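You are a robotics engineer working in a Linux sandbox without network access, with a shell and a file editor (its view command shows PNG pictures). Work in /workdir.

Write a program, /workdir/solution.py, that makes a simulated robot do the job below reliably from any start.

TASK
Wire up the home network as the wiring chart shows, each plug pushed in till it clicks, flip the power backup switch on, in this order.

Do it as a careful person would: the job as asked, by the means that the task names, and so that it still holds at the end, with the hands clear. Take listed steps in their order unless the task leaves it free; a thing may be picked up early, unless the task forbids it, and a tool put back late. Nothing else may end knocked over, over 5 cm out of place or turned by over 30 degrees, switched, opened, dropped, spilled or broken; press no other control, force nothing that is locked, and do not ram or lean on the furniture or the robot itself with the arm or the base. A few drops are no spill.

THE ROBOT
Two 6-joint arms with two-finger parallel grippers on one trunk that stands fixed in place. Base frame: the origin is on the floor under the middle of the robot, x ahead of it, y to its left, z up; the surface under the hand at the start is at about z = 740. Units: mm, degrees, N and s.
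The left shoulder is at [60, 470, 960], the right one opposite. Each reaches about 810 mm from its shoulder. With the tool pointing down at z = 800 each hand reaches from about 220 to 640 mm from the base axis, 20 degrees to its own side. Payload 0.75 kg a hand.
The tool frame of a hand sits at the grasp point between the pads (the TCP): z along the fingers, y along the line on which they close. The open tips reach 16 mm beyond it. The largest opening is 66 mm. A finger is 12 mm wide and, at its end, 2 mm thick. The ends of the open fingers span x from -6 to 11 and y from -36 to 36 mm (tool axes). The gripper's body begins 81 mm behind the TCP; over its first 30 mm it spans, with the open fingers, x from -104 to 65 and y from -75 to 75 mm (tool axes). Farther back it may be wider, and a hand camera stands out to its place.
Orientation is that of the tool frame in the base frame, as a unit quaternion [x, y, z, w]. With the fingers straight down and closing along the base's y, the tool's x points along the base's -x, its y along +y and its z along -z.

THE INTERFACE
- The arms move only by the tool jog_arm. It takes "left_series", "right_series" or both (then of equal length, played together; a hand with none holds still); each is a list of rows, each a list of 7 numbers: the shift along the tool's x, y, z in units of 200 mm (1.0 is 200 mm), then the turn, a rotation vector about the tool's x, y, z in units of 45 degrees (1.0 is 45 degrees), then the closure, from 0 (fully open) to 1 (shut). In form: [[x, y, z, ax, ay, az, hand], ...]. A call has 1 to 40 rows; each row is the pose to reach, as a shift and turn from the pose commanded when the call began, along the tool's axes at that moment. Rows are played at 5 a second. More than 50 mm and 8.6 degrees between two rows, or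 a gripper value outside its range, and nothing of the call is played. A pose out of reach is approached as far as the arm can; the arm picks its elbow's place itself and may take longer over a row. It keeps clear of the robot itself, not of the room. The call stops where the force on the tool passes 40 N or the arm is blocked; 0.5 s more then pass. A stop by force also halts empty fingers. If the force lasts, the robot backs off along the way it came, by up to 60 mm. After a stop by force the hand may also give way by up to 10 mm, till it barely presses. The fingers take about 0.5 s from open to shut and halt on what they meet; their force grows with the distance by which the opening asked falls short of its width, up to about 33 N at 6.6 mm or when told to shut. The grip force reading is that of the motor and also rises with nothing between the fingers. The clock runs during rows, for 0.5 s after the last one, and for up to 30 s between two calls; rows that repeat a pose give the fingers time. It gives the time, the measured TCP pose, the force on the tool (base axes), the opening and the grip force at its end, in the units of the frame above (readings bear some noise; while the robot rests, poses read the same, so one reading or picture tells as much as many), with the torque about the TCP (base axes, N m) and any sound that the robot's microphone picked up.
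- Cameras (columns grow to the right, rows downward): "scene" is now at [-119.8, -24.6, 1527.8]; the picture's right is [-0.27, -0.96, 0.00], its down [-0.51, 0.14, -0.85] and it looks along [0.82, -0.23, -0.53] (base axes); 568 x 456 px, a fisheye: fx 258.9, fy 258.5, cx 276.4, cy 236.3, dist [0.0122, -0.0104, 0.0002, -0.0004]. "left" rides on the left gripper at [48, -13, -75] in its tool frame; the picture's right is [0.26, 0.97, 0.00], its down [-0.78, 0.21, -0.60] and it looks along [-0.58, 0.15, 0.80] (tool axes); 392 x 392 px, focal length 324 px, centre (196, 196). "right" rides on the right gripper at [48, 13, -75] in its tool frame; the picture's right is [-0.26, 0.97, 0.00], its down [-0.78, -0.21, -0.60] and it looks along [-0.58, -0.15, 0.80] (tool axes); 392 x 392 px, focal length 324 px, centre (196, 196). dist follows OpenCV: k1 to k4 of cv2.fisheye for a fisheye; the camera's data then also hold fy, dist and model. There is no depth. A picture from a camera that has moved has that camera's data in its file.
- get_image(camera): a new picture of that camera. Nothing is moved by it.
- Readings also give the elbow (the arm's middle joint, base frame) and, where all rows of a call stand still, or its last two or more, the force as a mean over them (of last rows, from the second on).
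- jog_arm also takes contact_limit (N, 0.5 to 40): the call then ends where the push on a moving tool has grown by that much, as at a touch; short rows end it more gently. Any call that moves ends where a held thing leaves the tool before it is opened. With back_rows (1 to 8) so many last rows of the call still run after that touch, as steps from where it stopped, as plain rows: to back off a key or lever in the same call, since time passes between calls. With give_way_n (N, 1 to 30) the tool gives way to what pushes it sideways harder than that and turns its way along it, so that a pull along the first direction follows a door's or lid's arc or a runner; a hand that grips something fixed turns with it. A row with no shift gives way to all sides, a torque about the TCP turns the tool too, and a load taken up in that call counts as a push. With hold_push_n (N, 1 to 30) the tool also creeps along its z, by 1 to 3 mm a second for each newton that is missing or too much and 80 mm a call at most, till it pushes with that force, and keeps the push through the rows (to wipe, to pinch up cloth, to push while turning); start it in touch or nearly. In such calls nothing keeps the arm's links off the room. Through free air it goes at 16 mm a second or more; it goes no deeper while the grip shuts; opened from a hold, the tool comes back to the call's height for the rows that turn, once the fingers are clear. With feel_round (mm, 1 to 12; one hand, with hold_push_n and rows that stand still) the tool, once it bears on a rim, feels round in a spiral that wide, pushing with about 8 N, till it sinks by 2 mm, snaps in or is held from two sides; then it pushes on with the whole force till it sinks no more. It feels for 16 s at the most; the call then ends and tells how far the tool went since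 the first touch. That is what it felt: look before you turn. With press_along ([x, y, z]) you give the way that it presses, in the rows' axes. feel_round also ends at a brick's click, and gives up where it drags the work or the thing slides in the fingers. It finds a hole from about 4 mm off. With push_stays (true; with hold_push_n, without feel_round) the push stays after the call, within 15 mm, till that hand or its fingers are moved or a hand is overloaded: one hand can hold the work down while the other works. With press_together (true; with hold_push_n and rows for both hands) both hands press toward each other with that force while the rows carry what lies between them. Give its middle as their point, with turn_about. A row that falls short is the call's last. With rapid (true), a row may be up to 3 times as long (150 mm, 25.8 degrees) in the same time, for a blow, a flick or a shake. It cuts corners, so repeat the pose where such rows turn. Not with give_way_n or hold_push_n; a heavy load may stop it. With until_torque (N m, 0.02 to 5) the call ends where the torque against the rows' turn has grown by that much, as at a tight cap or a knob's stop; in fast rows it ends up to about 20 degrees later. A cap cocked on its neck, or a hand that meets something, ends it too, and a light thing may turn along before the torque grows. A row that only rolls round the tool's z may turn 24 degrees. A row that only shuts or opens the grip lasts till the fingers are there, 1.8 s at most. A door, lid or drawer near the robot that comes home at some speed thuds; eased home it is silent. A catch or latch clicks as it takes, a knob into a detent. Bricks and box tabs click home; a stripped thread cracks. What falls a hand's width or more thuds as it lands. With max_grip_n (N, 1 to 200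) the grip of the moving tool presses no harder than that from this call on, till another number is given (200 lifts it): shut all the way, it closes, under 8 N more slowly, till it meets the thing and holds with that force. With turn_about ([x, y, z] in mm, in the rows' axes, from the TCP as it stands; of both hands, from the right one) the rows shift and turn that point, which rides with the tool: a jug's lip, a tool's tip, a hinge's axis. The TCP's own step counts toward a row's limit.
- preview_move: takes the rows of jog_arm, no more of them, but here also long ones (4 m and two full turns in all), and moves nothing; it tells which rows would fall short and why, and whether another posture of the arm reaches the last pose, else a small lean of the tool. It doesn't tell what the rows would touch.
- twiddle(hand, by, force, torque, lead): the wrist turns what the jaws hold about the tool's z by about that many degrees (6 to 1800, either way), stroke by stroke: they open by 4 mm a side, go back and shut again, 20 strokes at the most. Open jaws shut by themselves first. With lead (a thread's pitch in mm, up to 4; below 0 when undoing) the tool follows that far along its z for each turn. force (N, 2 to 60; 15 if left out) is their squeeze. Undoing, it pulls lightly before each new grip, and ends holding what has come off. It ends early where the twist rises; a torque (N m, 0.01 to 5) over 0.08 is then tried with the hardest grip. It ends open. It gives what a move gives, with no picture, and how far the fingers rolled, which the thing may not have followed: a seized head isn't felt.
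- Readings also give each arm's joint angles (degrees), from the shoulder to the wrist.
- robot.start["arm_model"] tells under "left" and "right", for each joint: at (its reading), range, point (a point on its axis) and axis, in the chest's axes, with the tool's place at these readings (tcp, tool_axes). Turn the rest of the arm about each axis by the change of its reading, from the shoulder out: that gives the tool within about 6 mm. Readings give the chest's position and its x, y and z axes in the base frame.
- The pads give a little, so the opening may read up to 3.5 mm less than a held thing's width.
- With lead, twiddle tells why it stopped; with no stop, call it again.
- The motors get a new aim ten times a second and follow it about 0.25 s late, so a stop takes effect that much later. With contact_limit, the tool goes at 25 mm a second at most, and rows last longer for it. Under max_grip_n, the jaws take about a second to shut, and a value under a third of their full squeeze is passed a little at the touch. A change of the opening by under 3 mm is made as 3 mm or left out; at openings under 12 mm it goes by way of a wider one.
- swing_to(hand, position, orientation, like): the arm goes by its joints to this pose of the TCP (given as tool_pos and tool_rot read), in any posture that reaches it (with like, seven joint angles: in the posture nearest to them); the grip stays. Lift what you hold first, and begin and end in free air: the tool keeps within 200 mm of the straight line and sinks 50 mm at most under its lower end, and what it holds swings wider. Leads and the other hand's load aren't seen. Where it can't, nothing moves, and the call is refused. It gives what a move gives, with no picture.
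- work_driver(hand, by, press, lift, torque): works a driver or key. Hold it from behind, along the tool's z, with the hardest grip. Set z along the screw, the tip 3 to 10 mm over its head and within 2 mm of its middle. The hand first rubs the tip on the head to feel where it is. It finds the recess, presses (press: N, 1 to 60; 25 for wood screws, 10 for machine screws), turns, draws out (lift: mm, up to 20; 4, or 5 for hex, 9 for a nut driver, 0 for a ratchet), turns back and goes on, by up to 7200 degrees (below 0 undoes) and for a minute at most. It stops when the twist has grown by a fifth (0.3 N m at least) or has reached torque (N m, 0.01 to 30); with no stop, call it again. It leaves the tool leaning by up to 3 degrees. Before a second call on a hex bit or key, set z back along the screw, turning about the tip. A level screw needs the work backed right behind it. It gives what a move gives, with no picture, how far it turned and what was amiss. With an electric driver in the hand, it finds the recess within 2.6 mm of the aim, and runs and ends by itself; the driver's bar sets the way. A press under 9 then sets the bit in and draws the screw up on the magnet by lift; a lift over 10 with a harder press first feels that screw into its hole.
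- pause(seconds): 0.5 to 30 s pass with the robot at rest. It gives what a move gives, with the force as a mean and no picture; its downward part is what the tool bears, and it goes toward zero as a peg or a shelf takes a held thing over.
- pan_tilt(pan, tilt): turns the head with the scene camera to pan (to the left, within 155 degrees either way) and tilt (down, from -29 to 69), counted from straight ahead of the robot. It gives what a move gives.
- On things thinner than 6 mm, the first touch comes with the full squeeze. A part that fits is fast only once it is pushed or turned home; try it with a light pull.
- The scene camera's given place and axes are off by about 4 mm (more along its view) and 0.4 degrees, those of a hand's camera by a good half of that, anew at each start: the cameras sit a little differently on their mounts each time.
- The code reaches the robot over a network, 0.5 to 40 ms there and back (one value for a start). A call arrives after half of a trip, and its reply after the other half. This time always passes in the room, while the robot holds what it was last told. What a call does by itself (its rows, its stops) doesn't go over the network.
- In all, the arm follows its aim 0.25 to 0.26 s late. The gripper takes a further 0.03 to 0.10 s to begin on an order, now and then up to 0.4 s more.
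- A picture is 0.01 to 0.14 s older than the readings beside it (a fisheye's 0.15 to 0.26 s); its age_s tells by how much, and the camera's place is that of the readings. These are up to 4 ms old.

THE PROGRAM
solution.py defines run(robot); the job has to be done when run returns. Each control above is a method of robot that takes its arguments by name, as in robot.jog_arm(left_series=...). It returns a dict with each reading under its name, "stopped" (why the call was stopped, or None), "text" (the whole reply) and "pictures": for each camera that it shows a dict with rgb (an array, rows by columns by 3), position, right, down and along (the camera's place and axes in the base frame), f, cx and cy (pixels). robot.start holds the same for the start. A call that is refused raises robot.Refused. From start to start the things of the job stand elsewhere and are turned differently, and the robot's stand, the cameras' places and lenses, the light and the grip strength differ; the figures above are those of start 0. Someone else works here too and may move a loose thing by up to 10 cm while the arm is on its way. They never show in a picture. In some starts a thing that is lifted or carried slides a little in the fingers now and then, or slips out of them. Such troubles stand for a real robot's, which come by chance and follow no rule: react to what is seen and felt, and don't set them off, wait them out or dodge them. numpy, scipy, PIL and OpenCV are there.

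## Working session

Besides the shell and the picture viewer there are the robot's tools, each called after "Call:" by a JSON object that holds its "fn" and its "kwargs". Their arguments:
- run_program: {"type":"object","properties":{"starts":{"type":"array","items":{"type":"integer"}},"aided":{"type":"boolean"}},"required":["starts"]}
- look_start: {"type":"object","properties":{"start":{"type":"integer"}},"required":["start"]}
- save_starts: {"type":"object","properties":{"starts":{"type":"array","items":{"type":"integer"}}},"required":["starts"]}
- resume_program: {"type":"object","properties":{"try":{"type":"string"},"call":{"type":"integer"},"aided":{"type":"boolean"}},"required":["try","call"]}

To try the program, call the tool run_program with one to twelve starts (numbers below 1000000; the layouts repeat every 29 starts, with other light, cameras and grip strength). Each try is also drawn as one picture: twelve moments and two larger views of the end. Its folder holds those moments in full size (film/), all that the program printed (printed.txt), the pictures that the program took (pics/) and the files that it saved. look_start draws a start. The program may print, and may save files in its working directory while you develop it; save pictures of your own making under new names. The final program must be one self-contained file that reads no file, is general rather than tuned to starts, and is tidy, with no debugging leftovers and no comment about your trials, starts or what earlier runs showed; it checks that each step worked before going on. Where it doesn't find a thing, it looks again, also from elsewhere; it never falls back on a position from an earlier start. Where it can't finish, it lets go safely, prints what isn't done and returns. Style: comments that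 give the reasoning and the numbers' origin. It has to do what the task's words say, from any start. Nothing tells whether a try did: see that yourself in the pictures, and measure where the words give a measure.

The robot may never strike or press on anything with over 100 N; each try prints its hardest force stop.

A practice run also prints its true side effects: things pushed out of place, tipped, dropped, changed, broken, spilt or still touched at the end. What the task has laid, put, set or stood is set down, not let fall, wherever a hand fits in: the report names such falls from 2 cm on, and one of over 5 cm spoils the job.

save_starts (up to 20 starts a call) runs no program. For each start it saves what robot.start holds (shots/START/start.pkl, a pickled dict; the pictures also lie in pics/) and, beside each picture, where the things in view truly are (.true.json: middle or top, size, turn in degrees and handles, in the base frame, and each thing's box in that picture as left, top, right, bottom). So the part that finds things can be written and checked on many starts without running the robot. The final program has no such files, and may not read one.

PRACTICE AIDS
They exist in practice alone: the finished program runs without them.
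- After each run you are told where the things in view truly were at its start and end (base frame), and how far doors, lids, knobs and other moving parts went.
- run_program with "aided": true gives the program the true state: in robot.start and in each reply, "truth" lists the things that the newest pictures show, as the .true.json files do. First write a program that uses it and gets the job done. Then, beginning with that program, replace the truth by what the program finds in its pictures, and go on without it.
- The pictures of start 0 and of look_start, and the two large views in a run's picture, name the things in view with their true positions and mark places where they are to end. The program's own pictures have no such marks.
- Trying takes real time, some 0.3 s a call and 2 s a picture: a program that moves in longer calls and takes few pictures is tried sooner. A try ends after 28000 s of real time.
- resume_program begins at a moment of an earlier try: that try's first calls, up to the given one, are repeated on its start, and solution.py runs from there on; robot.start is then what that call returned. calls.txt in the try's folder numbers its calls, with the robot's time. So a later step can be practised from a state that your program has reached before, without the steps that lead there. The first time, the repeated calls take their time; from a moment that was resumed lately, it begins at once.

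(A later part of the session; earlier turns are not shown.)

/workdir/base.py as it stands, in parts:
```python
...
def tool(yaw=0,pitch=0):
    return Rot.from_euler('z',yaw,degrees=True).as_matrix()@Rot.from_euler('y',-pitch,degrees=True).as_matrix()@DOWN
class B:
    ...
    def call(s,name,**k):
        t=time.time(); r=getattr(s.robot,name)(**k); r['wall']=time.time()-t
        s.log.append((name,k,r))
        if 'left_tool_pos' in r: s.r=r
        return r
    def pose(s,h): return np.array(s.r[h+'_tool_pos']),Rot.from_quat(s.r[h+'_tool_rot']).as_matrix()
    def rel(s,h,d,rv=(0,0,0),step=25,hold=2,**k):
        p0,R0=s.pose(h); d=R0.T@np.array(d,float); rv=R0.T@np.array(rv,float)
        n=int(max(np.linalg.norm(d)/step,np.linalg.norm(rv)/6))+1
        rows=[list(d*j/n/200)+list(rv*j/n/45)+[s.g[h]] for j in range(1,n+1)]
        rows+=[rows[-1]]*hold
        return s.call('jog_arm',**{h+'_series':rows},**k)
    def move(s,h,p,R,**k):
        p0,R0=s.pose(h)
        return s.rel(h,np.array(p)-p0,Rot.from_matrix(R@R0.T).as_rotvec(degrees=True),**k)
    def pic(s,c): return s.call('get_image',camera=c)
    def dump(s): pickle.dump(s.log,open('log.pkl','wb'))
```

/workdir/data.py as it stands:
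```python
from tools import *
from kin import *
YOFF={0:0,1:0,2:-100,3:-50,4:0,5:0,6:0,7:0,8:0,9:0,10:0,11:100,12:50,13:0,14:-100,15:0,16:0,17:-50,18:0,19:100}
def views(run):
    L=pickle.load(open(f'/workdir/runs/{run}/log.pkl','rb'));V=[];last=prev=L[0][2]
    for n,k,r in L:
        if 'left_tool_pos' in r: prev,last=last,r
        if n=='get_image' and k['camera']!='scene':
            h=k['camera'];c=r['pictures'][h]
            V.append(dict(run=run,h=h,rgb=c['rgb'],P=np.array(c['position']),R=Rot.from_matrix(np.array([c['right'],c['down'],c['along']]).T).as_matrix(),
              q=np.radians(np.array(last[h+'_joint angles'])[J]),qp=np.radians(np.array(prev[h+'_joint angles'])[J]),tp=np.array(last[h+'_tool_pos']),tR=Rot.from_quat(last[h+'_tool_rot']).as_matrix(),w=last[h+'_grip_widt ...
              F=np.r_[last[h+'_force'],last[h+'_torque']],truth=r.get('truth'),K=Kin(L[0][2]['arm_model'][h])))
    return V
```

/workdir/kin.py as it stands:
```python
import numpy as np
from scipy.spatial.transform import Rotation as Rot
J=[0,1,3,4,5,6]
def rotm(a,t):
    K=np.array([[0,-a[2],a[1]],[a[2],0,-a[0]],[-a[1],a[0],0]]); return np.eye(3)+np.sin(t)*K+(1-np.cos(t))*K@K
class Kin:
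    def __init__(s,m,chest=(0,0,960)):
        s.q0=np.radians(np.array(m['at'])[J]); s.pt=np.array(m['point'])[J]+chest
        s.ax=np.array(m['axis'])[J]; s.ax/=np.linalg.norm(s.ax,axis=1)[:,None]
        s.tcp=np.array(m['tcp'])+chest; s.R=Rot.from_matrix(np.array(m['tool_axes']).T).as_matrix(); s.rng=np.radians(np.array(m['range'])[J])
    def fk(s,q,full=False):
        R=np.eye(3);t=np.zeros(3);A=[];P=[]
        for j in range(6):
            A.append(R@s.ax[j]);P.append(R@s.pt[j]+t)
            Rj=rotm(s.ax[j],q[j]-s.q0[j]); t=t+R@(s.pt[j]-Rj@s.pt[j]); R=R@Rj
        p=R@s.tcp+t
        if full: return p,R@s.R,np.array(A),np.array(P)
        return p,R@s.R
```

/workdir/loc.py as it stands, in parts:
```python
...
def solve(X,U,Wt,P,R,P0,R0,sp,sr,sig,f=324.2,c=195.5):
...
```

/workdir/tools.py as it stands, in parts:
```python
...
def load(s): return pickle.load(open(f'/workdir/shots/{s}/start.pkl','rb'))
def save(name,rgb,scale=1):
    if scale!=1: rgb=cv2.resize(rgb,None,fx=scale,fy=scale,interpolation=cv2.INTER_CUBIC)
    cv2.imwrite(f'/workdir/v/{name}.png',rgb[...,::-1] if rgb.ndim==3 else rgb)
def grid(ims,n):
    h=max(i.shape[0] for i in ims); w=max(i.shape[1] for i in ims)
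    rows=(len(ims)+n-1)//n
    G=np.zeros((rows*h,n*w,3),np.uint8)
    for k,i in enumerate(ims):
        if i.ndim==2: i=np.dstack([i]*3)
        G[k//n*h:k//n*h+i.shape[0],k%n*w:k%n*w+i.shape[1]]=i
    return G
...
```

View /workdir/v/a.png

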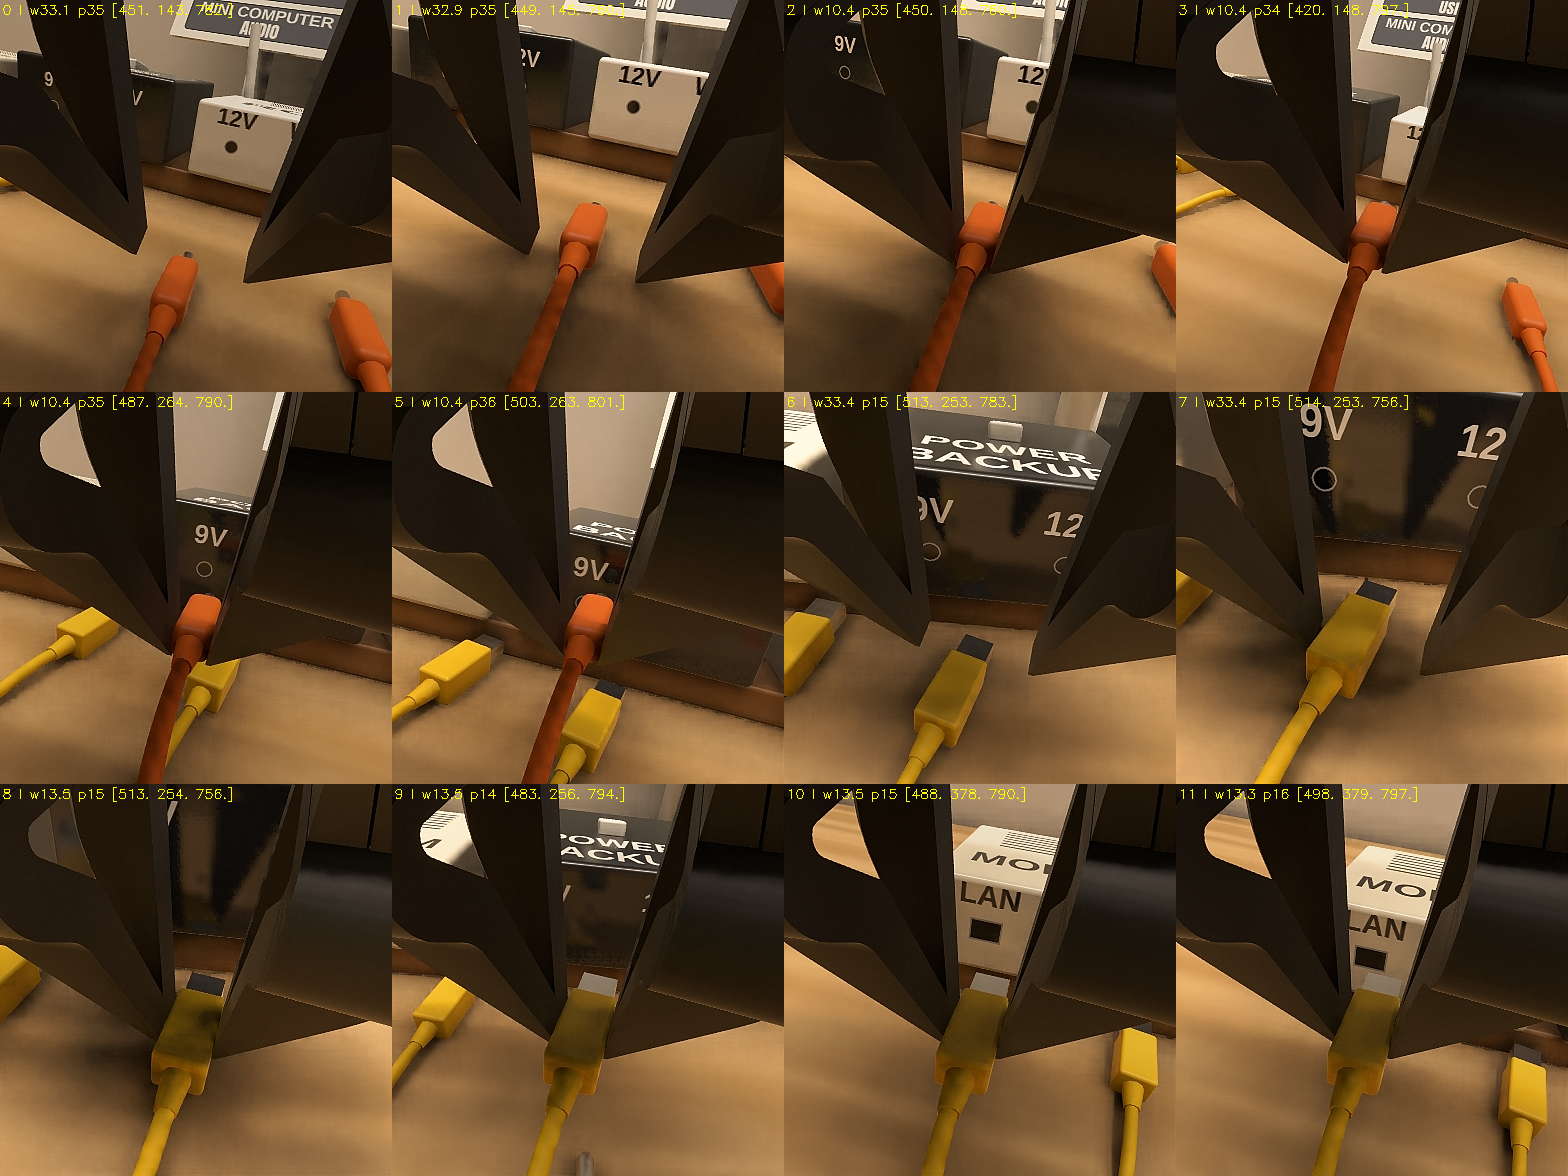

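View /workdir/v/b.png

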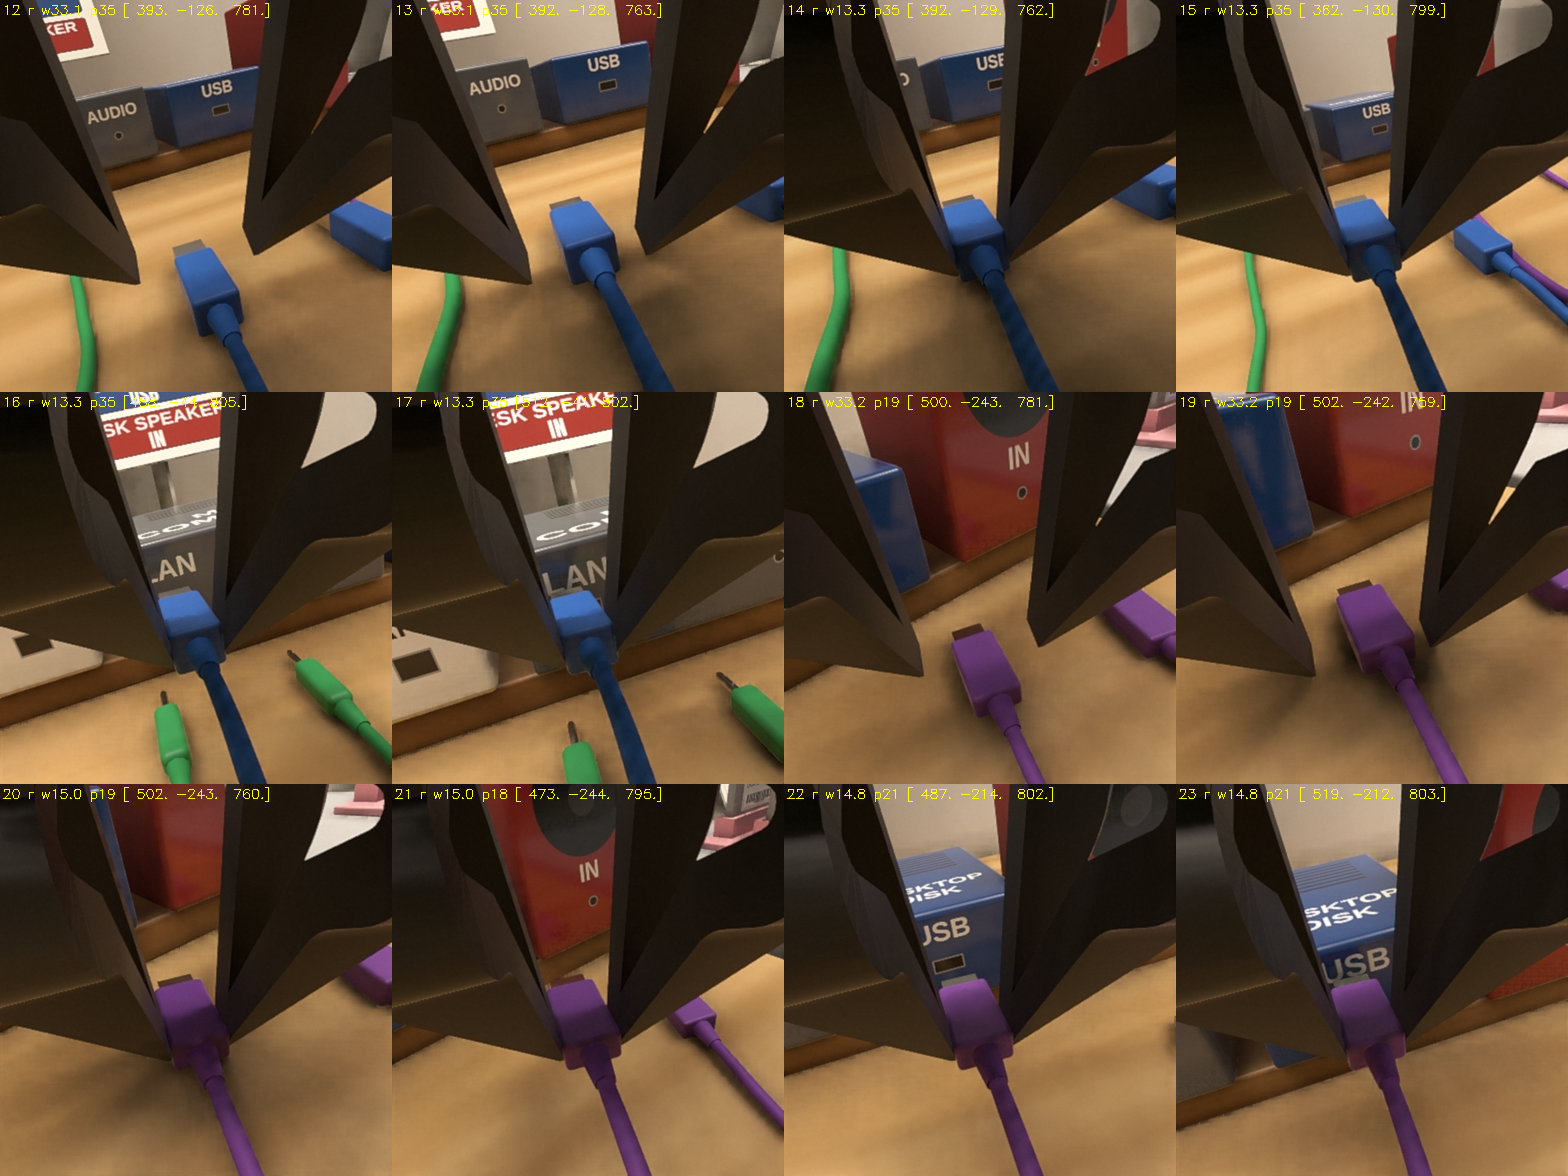

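```bash
cd /workdir; cat > exp.py <<'E'
def plug(b,name,near,cams=('scene',)):
    best=None
    for c in cams:
        r=b.pic(c)
        for t in r['truth']:
            if t['name']==name:
                d=np.linalg.norm(np.array(t['centre'])-near)
                if d<30 and (best is None or d<best[0]): best=(d,t)
        if best: return best[1]
def run(robot):
    b=B(robot)
    b.move('left',[300,420,1050],tool()); b.move('right',[300,-420,1050],tool())
    b.call('pan_tilt',pan=0,tilt=48)
    for h,name,c,yaw,p,sy,L in(('left','yellow network plug',(515,254),-12,18,389,51),('left','orange power plug',(456,146),6,25,270,48),('right','purple usb plug',(505,-246),-21,20,-215,47),('right','green audio plug',(506,-90),0,25,-307.5,52)):
        R=tool(yaw,p); u=np.array([np.cos(np.radians(yaw)),np.sin(np.radians(yaw)),0])
        g=np.array([c[0],c[1],746.])-R[:,2]*10-u*2
        b.g[h]=0.5
        b.move(h,g+[-30,0,120],R); b.move(h,g+[0,0,30],R); b.move(h,g+[0,0,25],R); b.pic(h)
        r=b.rel(h,[0,0,-40],step=3,contact_limit=8); print(r['stopped'],b.pose(h)[0]-g); b.pic(h)
        b.g[h]=1; r=b.rel(h,[0,0,1],hold=4); print(r[h+'_grip_width'],r[h+'_grip_force']); b.pic(h)
        b.rel(h,[-30,0,45]); b.pic(h)
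        b.move(h,[490,sy,790],tool(0,p),step=15)
        tg=np.array([548-L/2-6,sy,780])
        for k in range(4):
            t=plug(b,name,b.pose(h)[0],(h,'scene')); print(t, b.pose(h)[0])
            if k==3: break
            b.rel(h,(tg-t['centre'])*.9,[0,0,-(t['yaw']+90)],step=8,hold=3)
        R=b.pose(h)[1]
        r=b.call('jog_arm',**{h+'_series':[[0]*6+[1]]*10},hold_push_n=22,feel_round=4,press_along=list(R[0]))
        print(r['text'])
        print(plug(b,name,b.pose(h)[0],(h,'scene')))
        b.g[h]=.65; r=b.rel(h,[0,0,0],hold=4); b.pic(h);b.rel(h,[-20,0,60]);
        print(plug(b,name,tg,(h,'scene')))
        b.move(h,[300,420*(1 if h=='left' else -1),1000],tool()); b.pic('scene')
    b.dump()
E
cat base.py exp.py > solution.py
```

```text
(no output)
```

Call:
{"fn": "run_program", "kwargs": {"starts": [0], "aided": true}}

```text
start 0: the program ran to its end; ended at 143 s after 107 calls; force stops 2, the hardest at 40 N; side effects: none; picture: runs/007_start0/film.png
truly, at the start (base frame, mm): yellow network lead middle [392.0, 312.0, 743.0]; yellow network plug middle [526.0, 315.0, 746.0], turned -99.0 degrees; yellow network plug middle [515.0, 254.0, 746.0], turned -102.0 degrees; orange power lead middle [365.0, 107.0, 743.0]; orange power plug middle [456.0, 146.0, 746.0], turned -84.0 degrees; orange power plug middle [462.0, 85.0, 746.0], turned -84.0 degrees; black power lead middle [297.0, 338.0, 745.0]; black power plug middle [392.0, 361.0, 746.0], turned -91.0 degrees; black power plug middle [387.0, 338.0, 750.0], turned -71.0 degrees; blue network lead middle [290.0, -149.0, 743.0]; blue network plug middle [398.0, -131.0, 746.0], turned -97.0 degrees; blue network plug middle [391.0, -192.0, 746.0], turned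 -97.0 degrees; purple usb lead middle [396.0, -240.0, 743.0]; purple usb plug middle [505.0, -246.0, 745.0], turned -111.0 degrees; green audio lead middle [390.0, -56.0, 743.0]; green audio plug middle [507.0, -28.0, 745.0], turned -91.0 degrees
truly, at the end (base frame, mm): yellow network lead middle [406.0, 350.0, 753.0]; yellow network plug middle [526.0, 315.0, 746.0], turned -99.0 degrees; orange power lead middle [419.0, 225.0, 752.0]; orange power plug middle [529.0, 270.0, 779.0], turned -89.0 degrees; black power lead middle [301.0, 350.0, 745.0]; blue network lead middle [290.0, -150.0, 743.0]; purple usb lead middle [411.0, -230.0, 754.0]; green audio lead middle [419.0, -186.0, 759.0]; power backup switch middle [606.0, 245.0, 811.0], turned to -11.0 degrees (shut -11.0, open 11.0); memory module middle [400.0, -615.0, 769.0], turned -90.0 degrees; memory module middle [444.0, -615.0, 769.0], turned -90.0 degrees; blue tape gun middle [412.0, 614.0, 769.0], turned 10.0 degrees; graphics card middle [540.0, -614.0, 782.0], turned -90.0 degrees; slotted foam holder middle [518.0, -615.0, 754.0], turned -90.0 degrees; disk drive middle [588.0, -615.0, 786.0], turned -90.0 degrees; disk drive middle [634.0, -615.0, 786.0], turned -90.0 degrees
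truly, parts that move: power backup switch turns from -11 (shut) to 11 (open) degrees: -11 at the start, -11 to -11 on the way, -11 at the end
, 'size': [16.0, 10.0, 47.0], 'yaw': -90.0, 'tilt': 89, 'foot_top_z': [775.0, 786.0]}
{'name': 'purple usb plug', 'centre': [534.0, -215.0, 780.0], 'size': [16.0, 10.0, 47.0], 'yaw': -90.0, 'tilt': 90, 'foot_top_z': [775.0, 785.0]}
stopped in row 10 (right hand): the force on the tool changed by as much as was asked; the commanded pose now lies on the row's line, as far along as the tool got [2.33 1.6  4.44]
9.3 32.9
{'name': 'green audio plug', 'centre': [490.0, -303.0, 781.0], 'size': [10.0, 10.0, 52.0], 'yaw': -93.0, 'tilt': 91, 'foot_top_z': [775.0, 787.0]} [ 486.5 -303.2  793.2]
{'name': 'green audio plug', 'centre': [515.0, -307.0, 795.0], 'size': [10.0, 10.0, 52.0], 'yaw': -90.0, 'tilt': 92, 'foot_top_z': [788.0, 802.0]} [ 510.  -307.   806.5]
{'name': 'green audio plug', 'centre': [515.0, -308.0, 781.0], 'size': [10.0, 10.0, 52.0], 'yaw': -91.0, 'tilt': 92, 'foot_top_z': [774.0, 787.0]} [ 510.2 -307.6  791.9]
{'name': 'green audio plug', 'centre': [516.0, -307.0, 780.0], 'size': [10.0, 10.0, 52.0], 'yaw': -90.0, 'tilt': 92, 'foot_top_z': [774.0, 787.0]} [ 511.  -306.7  791.1]
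time: 136.5
left_tool_pos: [299.2, 423.0, 1004.2]
left_tool_rot: [0.006, 1.0, -0.006, 0.005]
left_force: [-0.1, 0.4, -0.3]
left_mean force: [0.05, 0.2, 0.1]
left_torque: [-0.01, 0.02, 0.01]
left_grip_width: 23.4
left_grip_force: 0.2
left_joint angles: [10.6, -21.2, 0.0, 122.3, 0.6, 78.3, 9.8]
left_elbow: [8.0, 480.1, 1260.8]
right_tool_pos: [531.1, -306.7, 790.3]
right_tool_rot: [-0.027, 0.978, 0.019, 0.206]
right_force: [-6.5, -1.1, 9.0]
right_mean force: [-16.6, -4.08, 4.85]
right_torque: [0.09, -0.18, -0.05]
right_grip_width: 9.1
right_grip_force: 32.5
right_joint angles: [21.5, 31.5, 0.0, 103.4, -15.4, 22.7, 31.4]
right_elbow: [253.1, -393.8, 1185.1]
right joints allow a turn about the tool's z of: [140.0, -200.0]
the right tool went since the first touch: [9.7, 0.1, 0.5]
chest position: [-0.5, -0.1, 960.2]
chest axes: [[1.0, 0.0, 0.0005], [0.0, 1.0, -0.0001], [-0.0005, 0.0001, 1.0]]
head pan, tilt: [0.0, 48.0]
heard: snap
stops so far: 2, the hardest at 40 N
stopped in row 10 (right hand): it sank and bears again, or is held from two sides; the commanded pose is now the measured one
{'name': 'green audio plug', 'centre': [536.0, -307.0, 780.0], 'size': [10.0, 10.0, 52.0], 'yaw': -90.0, 'tilt': 91, 'foot_top_z': [773.0, 786.0]}
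{'name': 'green audio plug', 'centre': [536.0, -307.0, 780.0], 'size': [10.0, 10.0, 52.0], 'yaw': -90.0, 'tilt': 91, 'foot_top_z': [774.0, 786.0]}
```

```bash
cd /workdir; grep -v -E "^(left|right)_(tool_rot|torque|joint|elbow|grip_force)|chest|head|joints allow" runs/007_start0/printed.txt | cut -c1-220
```

```text
stopped in row 12 (left hand): the force on the tool changed by as much as was asked; the commanded pose now lies on the row's line, as far along as the tool got [2.48 0.74 0.09]
13.5 33.2
{'name': 'yellow network plug', 'centre': [491.0, 387.0, 781.0], 'size': [14.0, 13.0, 51.0], 'yaw': -90.0, 'tilt': 91, 'foot_top_z': [774.0, 788.0]} [487.  386.5 790.2]
{'name': 'yellow network plug', 'centre': [516.0, 388.0, 793.0], 'size': [14.0, 13.0, 51.0], 'yaw': -90.0, 'tilt': 92, 'foot_top_z': [786.0, 801.0]} [511.1 386.1 802.5]
{'name': 'yellow network plug', 'centre': [516.0, 389.0, 782.0], 'size': [14.0, 13.0, 51.0], 'yaw': -90.0, 'tilt': 92, 'foot_top_z': [774.0, 789.0]} [511.4 387.8 790.9]
{'name': 'yellow network plug', 'centre': [516.0, 389.0, 780.0], 'size': [14.0, 13.0, 51.0], 'yaw': -90.0, 'tilt': 92, 'foot_top_z': [772.0, 787.0]} [511.6 387.9 788.8]
time: 32.3
left_tool_pos: [531.9, 387.9, 789.1]
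left_force: [-0.7, 0.6, 7.6]
left_mean force: [-17.76, 1.63, 4.69]
left_grip_width: 13.3
right_tool_pos: [300.3, -420.9, 1048.1]
right_force: [-1.0, -0.4, 0.1]
right_mean force: [-0.8, -0.14, -0.32]
right_grip_width: 65.9
the left tool went since the first touch: [9.3, -0.1, 0.4]
heard: snap
stopped in row 10 (left hand): it sank and bears again, or is held from two sides; the commanded pose is now the measured one
{'name': 'yellow network plug', 'centre': [536.0, 389.0, 780.0], 'size': [14.0, 13.0, 51.0], 'yaw': -90.0, 'tilt': 91, 'foot_top_z': [773.0, 787.0]}
{'name': 'yellow network plug', 'centre': [536.0, 389.0, 780.0], 'size': [14.0, 13.0, 51.0], 'yaw': -90.0, 'tilt': 90, 'foot_top_z': [773.0, 787.0]}
stopped in row 11 (left hand): the force on the tool changed by as much as was asked; the commanded pose now lies on the row's line, as far along as the tool got [ 1.69 -1.65  3.54]
10.4 33.4
{'name': 'orange power plug', 'centre': [494.0, 265.0, 778.0], 'size': [12.0, 12.0, 48.0], 'yaw': -92.0, 'tilt': 90, 'foot_top_z': [772.0, 784.0]} [487.6 267.6 789.2]
{'name': 'orange power plug', 'centre': [519.0, 268.0, 794.0], 'size': [12.0, 12.0, 48.0], 'yaw': -90.0, 'tilt': 92, 'foot_top_z': [787.0, 801.0]} [511.4 270.1 805. ]
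{'name': 'orange power plug', 'centre': [520.0, 269.0, 784.0], 'size': [12.0, 12.0, 48.0], 'yaw': -90.0, 'tilt': 92, 'foot_top_z': [777.0, 791.0]} [512.6 271.  794.5]
{'name': 'orange power plug', 'centre': [520.0, 270.0, 782.0], 'size': [12.0, 12.0, 48.0], 'yaw': -90.0, 'tilt': 92, 'foot_top_z': [775.0, 789.0]} [512.6 271.6 792.5]
time: 66.1
left_tool_pos: [523.2, 271.3, 787.5]
left_force: [-5.6, 2.4, 3.9]
left_mean force: [-16.55, 3.2, 4.68]
left_grip_width: 10.4
right_tool_pos: [300.3, -421.0, 1047.9]
right_force: [-0.9, -0.9, 0.2]
right_mean force: [-0.34, 0.03, 0.0]
right_grip_width: 65.9
the left tool went since the first touch: [5.9, -0.5, -0.3]
stops so far: 1, the hardest at 40 N
stopped in row 10 (left hand): the force on the tool passed its limit at 40 N (the readings are from after the stop); the commanded pose is now the measured one
{'name': 'orange power plug', 'centre': [530.0, 270.0, 778.0], 'size': [12.0, 12.0, 48.0], 'yaw': -90.0, 'tilt': 96, 'foot_top_z': [769.0, 786.0]}
{'name': 'orange power plug', 'centre': [529.0, 270.0, 779.0], 'size': [12.0, 12.0, 48.0], 'yaw': -89.0, 'tilt': 94, 'foot_top_z': [771.0, 786.0]}
stopped in row 12 (right hand): the force on the tool changed by as much as was asked; the commanded pose now lies on the row's line, as far along as the tool got [3.96 0.96 3.8 ]
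14.8 33.1
{'name': 'purple usb plug', 'centre': [491.0, -213.0, 792.0], 'size': [16.0, 10.0, 47.0], 'yaw': -92.0, 'tilt': 91, 'foot_top_z': [787.0, 798.0]} [ 488.3 -213.8  805.2]
{'name': 'purple usb plug', 'centre': [517.0, -214.0, 783.0], 'size': [16.0, 10.0, 47.0], 'yaw': -90.0, 'tilt': 91, 'foot_top_z': [777.0, 789.0]} [ 513.  -214.7  795.2]
{'name': 'purple usb plug', 'centre': [518.0, -215.0, 780.0], 'size': [16.0, 10.0, 47.0], 'yaw': -91.0, 'tilt': 91, 'foot_top_z': [774.0, 786.0]} [ 514.1 -215.8  792.1]
{'name': 'purple usb plug', 'centre': [519.0, -215.0, 780.0], 'size': [16.0, 10.0, 47.0], 'yaw': -89.0, 'tilt': 91, 'foot_top_z': [774.0, 786.0]} [ 515.1 -215.6  792.3]
time: 104.3
left_tool_pos: [299.3, 423.0, 1004.3]
left_force: [0.0, -0.5, -0.1]
left_mean force: [-0.24, 0.08, -0.02]
left_grip_width: 23.4
right_tool_pos: [530.8, -215.9, 792.5]
right_force: [-1.5, -0.9, 7.7]
right_mean force: [-17.66, -3.39, 1.46]
right_grip_width: 14.8
the right tool went since the first touch: [9.7, -0.8, 0.6]
heard: snap
stops so far: 2, the hardest at 40 N
stopped in row 10 (right hand): the force on the tool passed its limit at 40 N (the readings are from after the stop); the commanded pose is now the measured one
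{'name': 'purple usb plug', 'centre': [534.0, -215.0, 780.0], 'size': [16.0, 10.0, 47.0], 'yaw': -90.0, 'tilt': 89, 'foot_top_z': [775.0, 786.0]}
{'name': 'purple usb plug', 'centre': [534.0, -215.0, 780.0], 'size': [16.0, 10.0, 47.0], 'yaw': -90.0, 'tilt': 90, 'foot_top_z': [775.0, 785.0]}
stopped in row 10 (right hand): the force on the tool changed by as much as was asked; the commanded pose now lies on the row's line, as far along as the tool got [2.33 1.6  4.44]
9.3 32.9
{'name': 'green audio plug', 'centre': [490.0, -303.0, 781.0], 'size': [10.0, 10.0, 52.0], 'yaw': -93.0, 'tilt': 91, 'foot_top_z': [775.0, 787.0]} [ 486.5 -303.2  793.2]
{'name': 'green audio plug', 'centre': [515.0, -307.0, 795.0], 'size': [10.0, 10.0, 52.0], 'yaw': -90.0, 'tilt': 92, 'foot_top_z': [788.0, 802.0]} [ 510.  -307.   806.5]
{'name': 'green audio plug', 'centre': [515.0, -308.0, 781.0], 'size': [10.0, 10.0, 52.0], 'yaw': -91.0, 'tilt': 92, 'foot_top_z': [774.0, 787.0]} [ 510.2 -307.6  791.9]
{'name': 'green audio plug', 'centre': [516.0, -307.0, 780.0], 'size': [10.0, 10.0, 52.0], 'yaw': -90.0, 'tilt': 92, 'foot_top_z': [774.0, 787.0]} [ 511.  -306.7  791.1]
time: 136.5
left_tool_pos: [299.2, 423.0, 1004.2]
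left_force: [-0.1, 0.4, -0.3]
left_mean force: [0.05, 0.2, 0.1]
left_grip_width: 23.4
right_tool_pos: [531.1, -306.7, 790.3]
right_force: [-6.5, -1.1, 9.0]
right_mean force: [-16.6, -4.08, 4.85]
right_grip_width: 9.1
the right tool went since the first touch: [9.7, 0.1, 0.5]
heard: snap
stops so far: 2, the hardest at 40 N
stopped in row 10 (right hand): it sank and bears again, or is held from two sides; the commanded pose is now the measured one
{'name': 'green audio plug', 'centre': [536.0, -307.0, 780.0], 'size': [10.0, 10.0, 52.0], 'yaw': -90.0, 'tilt': 91, 'foot_top_z': [773.0, 786.0]}
{'name': 'green audio plug', 'centre': [536.0, -307.0, 780.0], 'size': [10.0, 10.0, 52.0], 'yaw': -90.0, 'tilt': 91, 'foot_top_z': [774.0, 786.0]}
```

View /workdir/runs/007_start0/film.png

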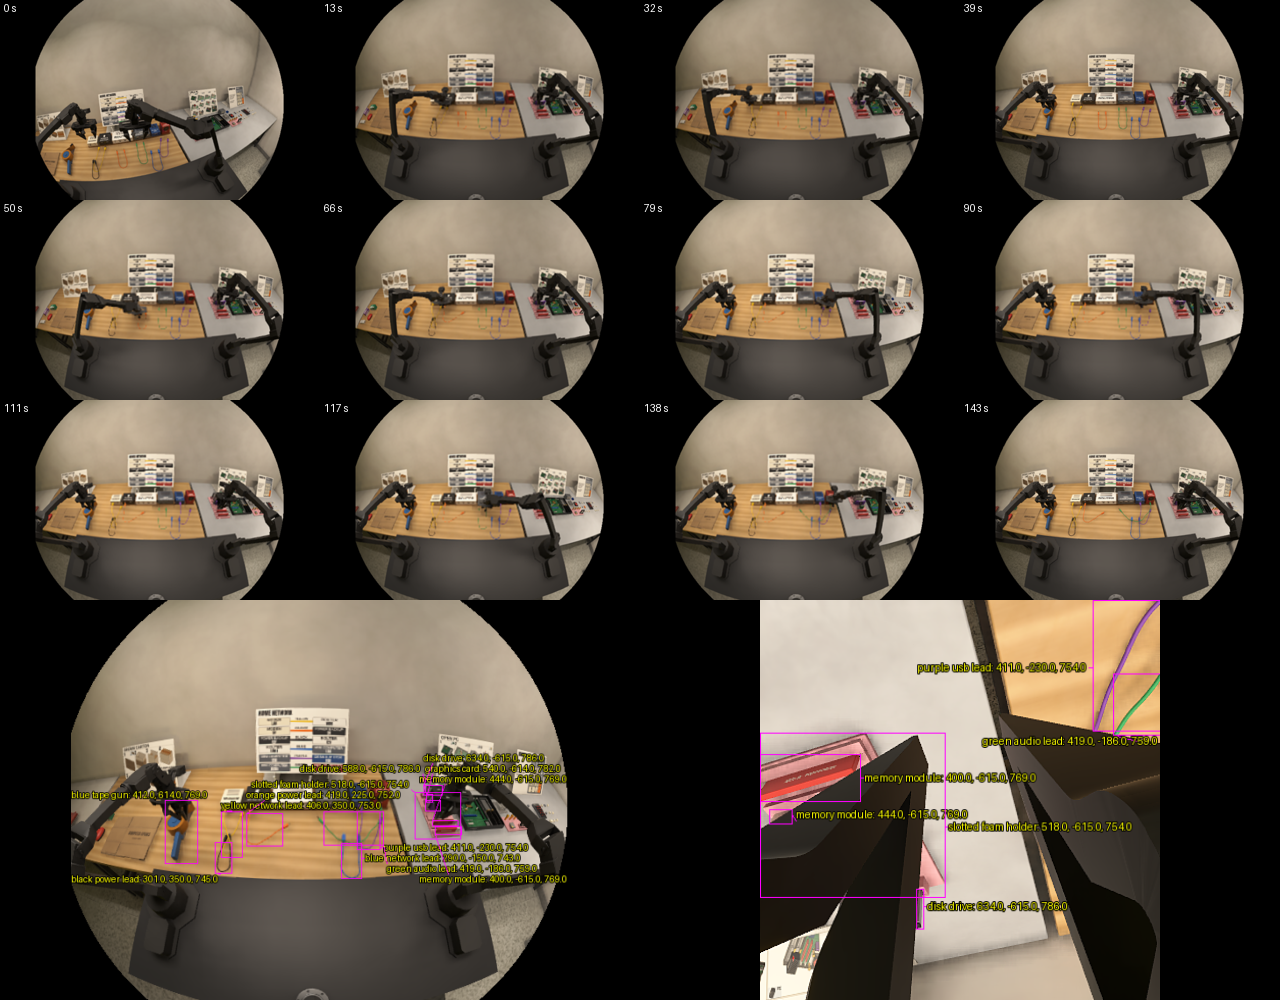

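```bash
cd /workdir; cat > lag.py <<'E'
from tools import *
from kin import *
np.set_printoptions(precision=2,suppress=True,linewidth=160)
def ik(K,p,R,q):
    for i in range(12):
        p1,R1,A,P=K.fk(q,True)
        e=np.r_[p-p1,200*Rot.from_matrix(R@R1.T).as_rotvec()]
        Jm=np.r_[np.cross(A,p1-P).T,200*A.T]
        q=q+np.linalg.solve(Jm.T@Jm+4*np.eye(6),Jm.T@e)
    return q
def grav(K,q):
    p,R,A,P=K.fk(q,True)
    pts=[((P[1]+P[2])/2,1.2,2),(P[2],.6,2),((P[2]+P[4])/2,1.,3),(P[4],.4,4),((P[4]+p)/2,1.,6)]
    return np.array([sum(m*9.81*np.cross(c-P[j],[0,0,-1])@A[j]/1000 for c,m,n in pts if j<n) for j in range(6)])
out={}
for run in ['006_start1','006_start4','006_start7','006_start14']:
  L=pickle.load(open(f'runs/{run}/log.pkl','rb'))
  for h in('left','right'):
    K=Kin(L[0][2]['arm_model'][h]);r=L[0][2]
    rd=lambda r:(np.array(r[h+'_tool_pos']),Rot.from_quat(r[h+'_tool_rot']).as_matrix(),np.radians(np.array(r[h+'_joint angles'])[J]))
    p,R,q=rd(r);D=[]
    for n,k,r in L[1:]:
        if n!='jog_arm' or h+'_series' not in k: continue
        rows=np.array(k[h+'_series']);row=rows[-1]
        pm,Rm,qm=rd(r)
        if r['stopped']: 
            p,R=pm,Rm;continue
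        a=ik(K,p+R@row[:3]*200*.85,R@Rot.from_rotvec(row[3:6]*45*.85,degrees=True).as_matrix(),qm)
        p,R=p+R@row[:3]*200,R@Rot.from_rotvec(row[3:6]*45,degrees=True).as_matrix()
        qc=ik(K,p,R,qm);q1=ik(K,pm,Rm,qm)
        D.append(np.r_[np.degrees(qc-q1),np.degrees(qc-a),grav(K,qm),np.degrees(qm)])
    D=np.array(D);out[run,h]=D
    print(run,h)
    for j in range(6):
        m=np.abs(D[:,6+j])>.4;s=np.sign(D[m,6+j]);g=D[m,12+j]
        A=np.c_[s,0*s+1,g,s*np.abs(g)] if j in(1,2,3,4) else np.c_[s,0*s+1]
        x=np.linalg.lstsq(A,D[m,j],rcond=None)[0];x2=np.linalg.lstsq(A[:,:2],D[m,j],rcond=None)[0]
        print(' ',j,m.sum(),x,round(1.48*np.median(np.abs(A@x-D[m,j])),3),'|',x2,round(1.48*np.median(np.abs(A[:,:2]@x2-D[m,j])),3),g.mean().round(2))
pickle.dump(out,open('lag.pkl','wb'))
E
python lag.py
```

```text
006_start1 left
  0 30 [0.11 0.1 ] 0.124 | [0.11 0.1 ] 0.124 0.0
  1 38 [ 0.75  0.55 -0.11  0.03] 0.184 | [ 0.98 -0.55] 0.26 10.19
  2 37 [ 0.47  0.12 -0.01  0.  ] 0.197 | [0.49 0.09] 0.194 4.67
  3 40 [ 0.39 -0.84  2.72 -0.23] 0.517 | [ 0.19 -0.43] 0.533 0.15
  4 43 [ 0.24 -0.04 -0.41  0.16] 0.275 | [ 0.29 -0.1 ] 0.232 0.13
  5 43 [0.15 0.41] 0.608 | [0.15 0.41] 0.608 -0.0
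006_start1 right
  0 33 [0.06 0.12] 0.196 | [0.06 0.12] 0.196 0.0
  1 43 [ 0.53  0.65 -0.09  0.05] 0.289 | [ 0.97 -0.22] 0.405 11.04
  2 44 [ 1.69 -0.45  0.05 -0.28] 0.229 | [ 0.28 -0.12] 0.253 5.0
  3 42 [ 0.22 -0.97  2.81  0.14] 0.517 | [-0.02 -0.52] 0.503 0.16
  4 41 [ 0.01 -0.01 -0.06  0.85] 0.315 | [ 0.14 -0.02] 0.318 0.14
  5 43 [0.01 0.3 ] 0.421 | [0.01 0.3 ] 0.421 0.0
006_start4 left
  0 37 [0.18 0.02] 0.1 | [0.18 0.02] 0.1 0.0
  1 40 [ 0.87  0.89 -0.13  0.02] 0.186 | [ 0.91 -0.42] 0.395 10.68
  2 45 [ 1.25 -0.11  0.02 -0.17] 0.229 | [0.43 0.04] 0.228 4.86
  3 43 [  5.12  -5.12  15.82 -15.19] 0.852 | [ 1.06 -1.02] 0.85 0.18
  4 42 [ 0.25 -0.12 -0.62 -0.15] 0.176 | [ 0.24 -0.21] 0.223 0.13
  5 45 [0.91 0.85] 1.238 | [0.91 0.85] 1.238 -0.0
006_start4 right
  0 33 [0.11 0.06] 0.149 | [0.11 0.06] 0.149 0.0
  1 39 [ 0.23  0.53 -0.08  0.06] 0.303 | [ 0.77 -0.25] 0.414 11.01
  2 44 [ 0.29 -0.28  0.04  0.02] 0.299 | [ 0.39 -0.1 ] 0.287 4.93
  3 42 [ 0.24 -1.09  4.1   0.57] 0.454 | [ 0.09 -0.43] 0.632 0.17
  4 38 [ 0.12  0.07 -0.08  0.62] 0.255 | [0.23 0.03] 0.238 0.16
  5 42 [0.12 0.25] 0.625 | [0.12 0.25] 0.625 0.0
006_start7 left
  0 35 [0.11 0.05] 0.101 | [0.11 0.05] 0.101 0.0
  1 38 [ 0.97  0.65 -0.12  0.01] 0.196 | [ 0.9  -0.55] 0.387 10.69
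  2 42 [ 1.33 -0.75  0.18 -0.18] 0.221 | [0.4  0.16] 0.231 4.82
  3 40 [ 0.69 -0.43  0.2  -1.73] 0.459 | [ 0.35 -0.29] 0.451 0.17
  4 45 [ 0.24 -0.17 -0.43  0.04] 0.312 | [ 0.25 -0.22] 0.315 0.12
  5 41 [0.39 0.07] 0.407 | [0.39 0.07] 0.407 -0.0
006_start7 right
  0 34 [0.12 2.92] 2.05 | [0.12 2.92] 2.05 0.0
  1 37 [ 4.67  5.05 -0.76 -0.22] 1.614 | [ 1.25 -3.81] 3.563 11.76
  2 42 [  5.63 -14.33   4.66  -1.08] 2.562 | [-0.43  8.8 ] 5.05 4.95
  3 43 [  3.63  -3.37 -12.59 -10.02] 3.45 | [ 2.65 -5.03] 2.627 0.19
  4 44 [-0.38 -6.01 -5.65  1.98] 1.803 | [ 0.17 -6.76] 1.393 0.1
  5 45 [3.3  2.16] 4.347 | [3.3  2.16] 4.347 -0.0
006_start14 left
  0 28 [0.15 0.01] 0.142 | [0.15 0.01] 0.142 0.0
  1 40 [ 0.74  0.87 -0.14  0.04] 0.276 | [ 0.99 -0.51] 0.37 10.96
  2 41 [-0.48 -0.62  0.18  0.21] 0.384 | [0.47 0.17] 0.411 4.73
  3 38 [ 0.26 -0.57  1.45  0.28] 0.431 | [ 0.22 -0.33] 0.475 0.16
  4 44 [ 0.22 -0.07 -0.72  0.05] 0.161 | [ 0.26 -0.14] 0.198 0.08
  5 42 [0.28 0.32] 0.601 | [0.28 0.32] 0.601 0.0
006_start14 right
  0 39 [0.14 0.03] 0.157 | [0.14 0.03] 0.157 0.0
  1 37 [ 0.83  0.29 -0.07  0.01] 0.264 | [ 0.88 -0.41] 0.479 10.33
  2 40 [ 0.93 -0.21  0.05 -0.12] 0.37 | [0.36 0.05] 0.322 4.76
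  3 44 [ 1.04 -2.05  5.99 -2.76] 0.938 | [ 0.33 -1.06] 0.731 0.14
  4 42 [ 0.13  0.04 -1.03 -0.07] 0.449 | [ 0.16 -0.1 ] 0.4 0.12
  5 42 [0.27 0.75] 0.766 | [0.27 0.75] 0.766 -0.0
```

```bash
cd /workdir; cat > t2.py <<'E'
from data import *
V=[v for v in views('006_start7') if v['h']=='left'][-8:]
ims=[]
for i in (0,3,5,7):
    v=V[i];im=((v['rgb']/255.)**.6*255).astype(np.uint8)
    im=cv2.resize(im,None,fx=2,fy=2,interpolation=cv2.INTER_CUBIC)
    for k in range(0,392,50):
        cv2.line(im,(2*k,0),(2*k,8),(255,255,0));cv2.line(im,(0,2*k),(8,2*k),(255,255,0))
    cv2.putText(im,f"w{v['w']:.1f}",(12,24),0,.6,(255,255,0),1)
    ims.append(im)
save('a',grid(ims,2))
E
python t2.py
```

```text
(no output)
```

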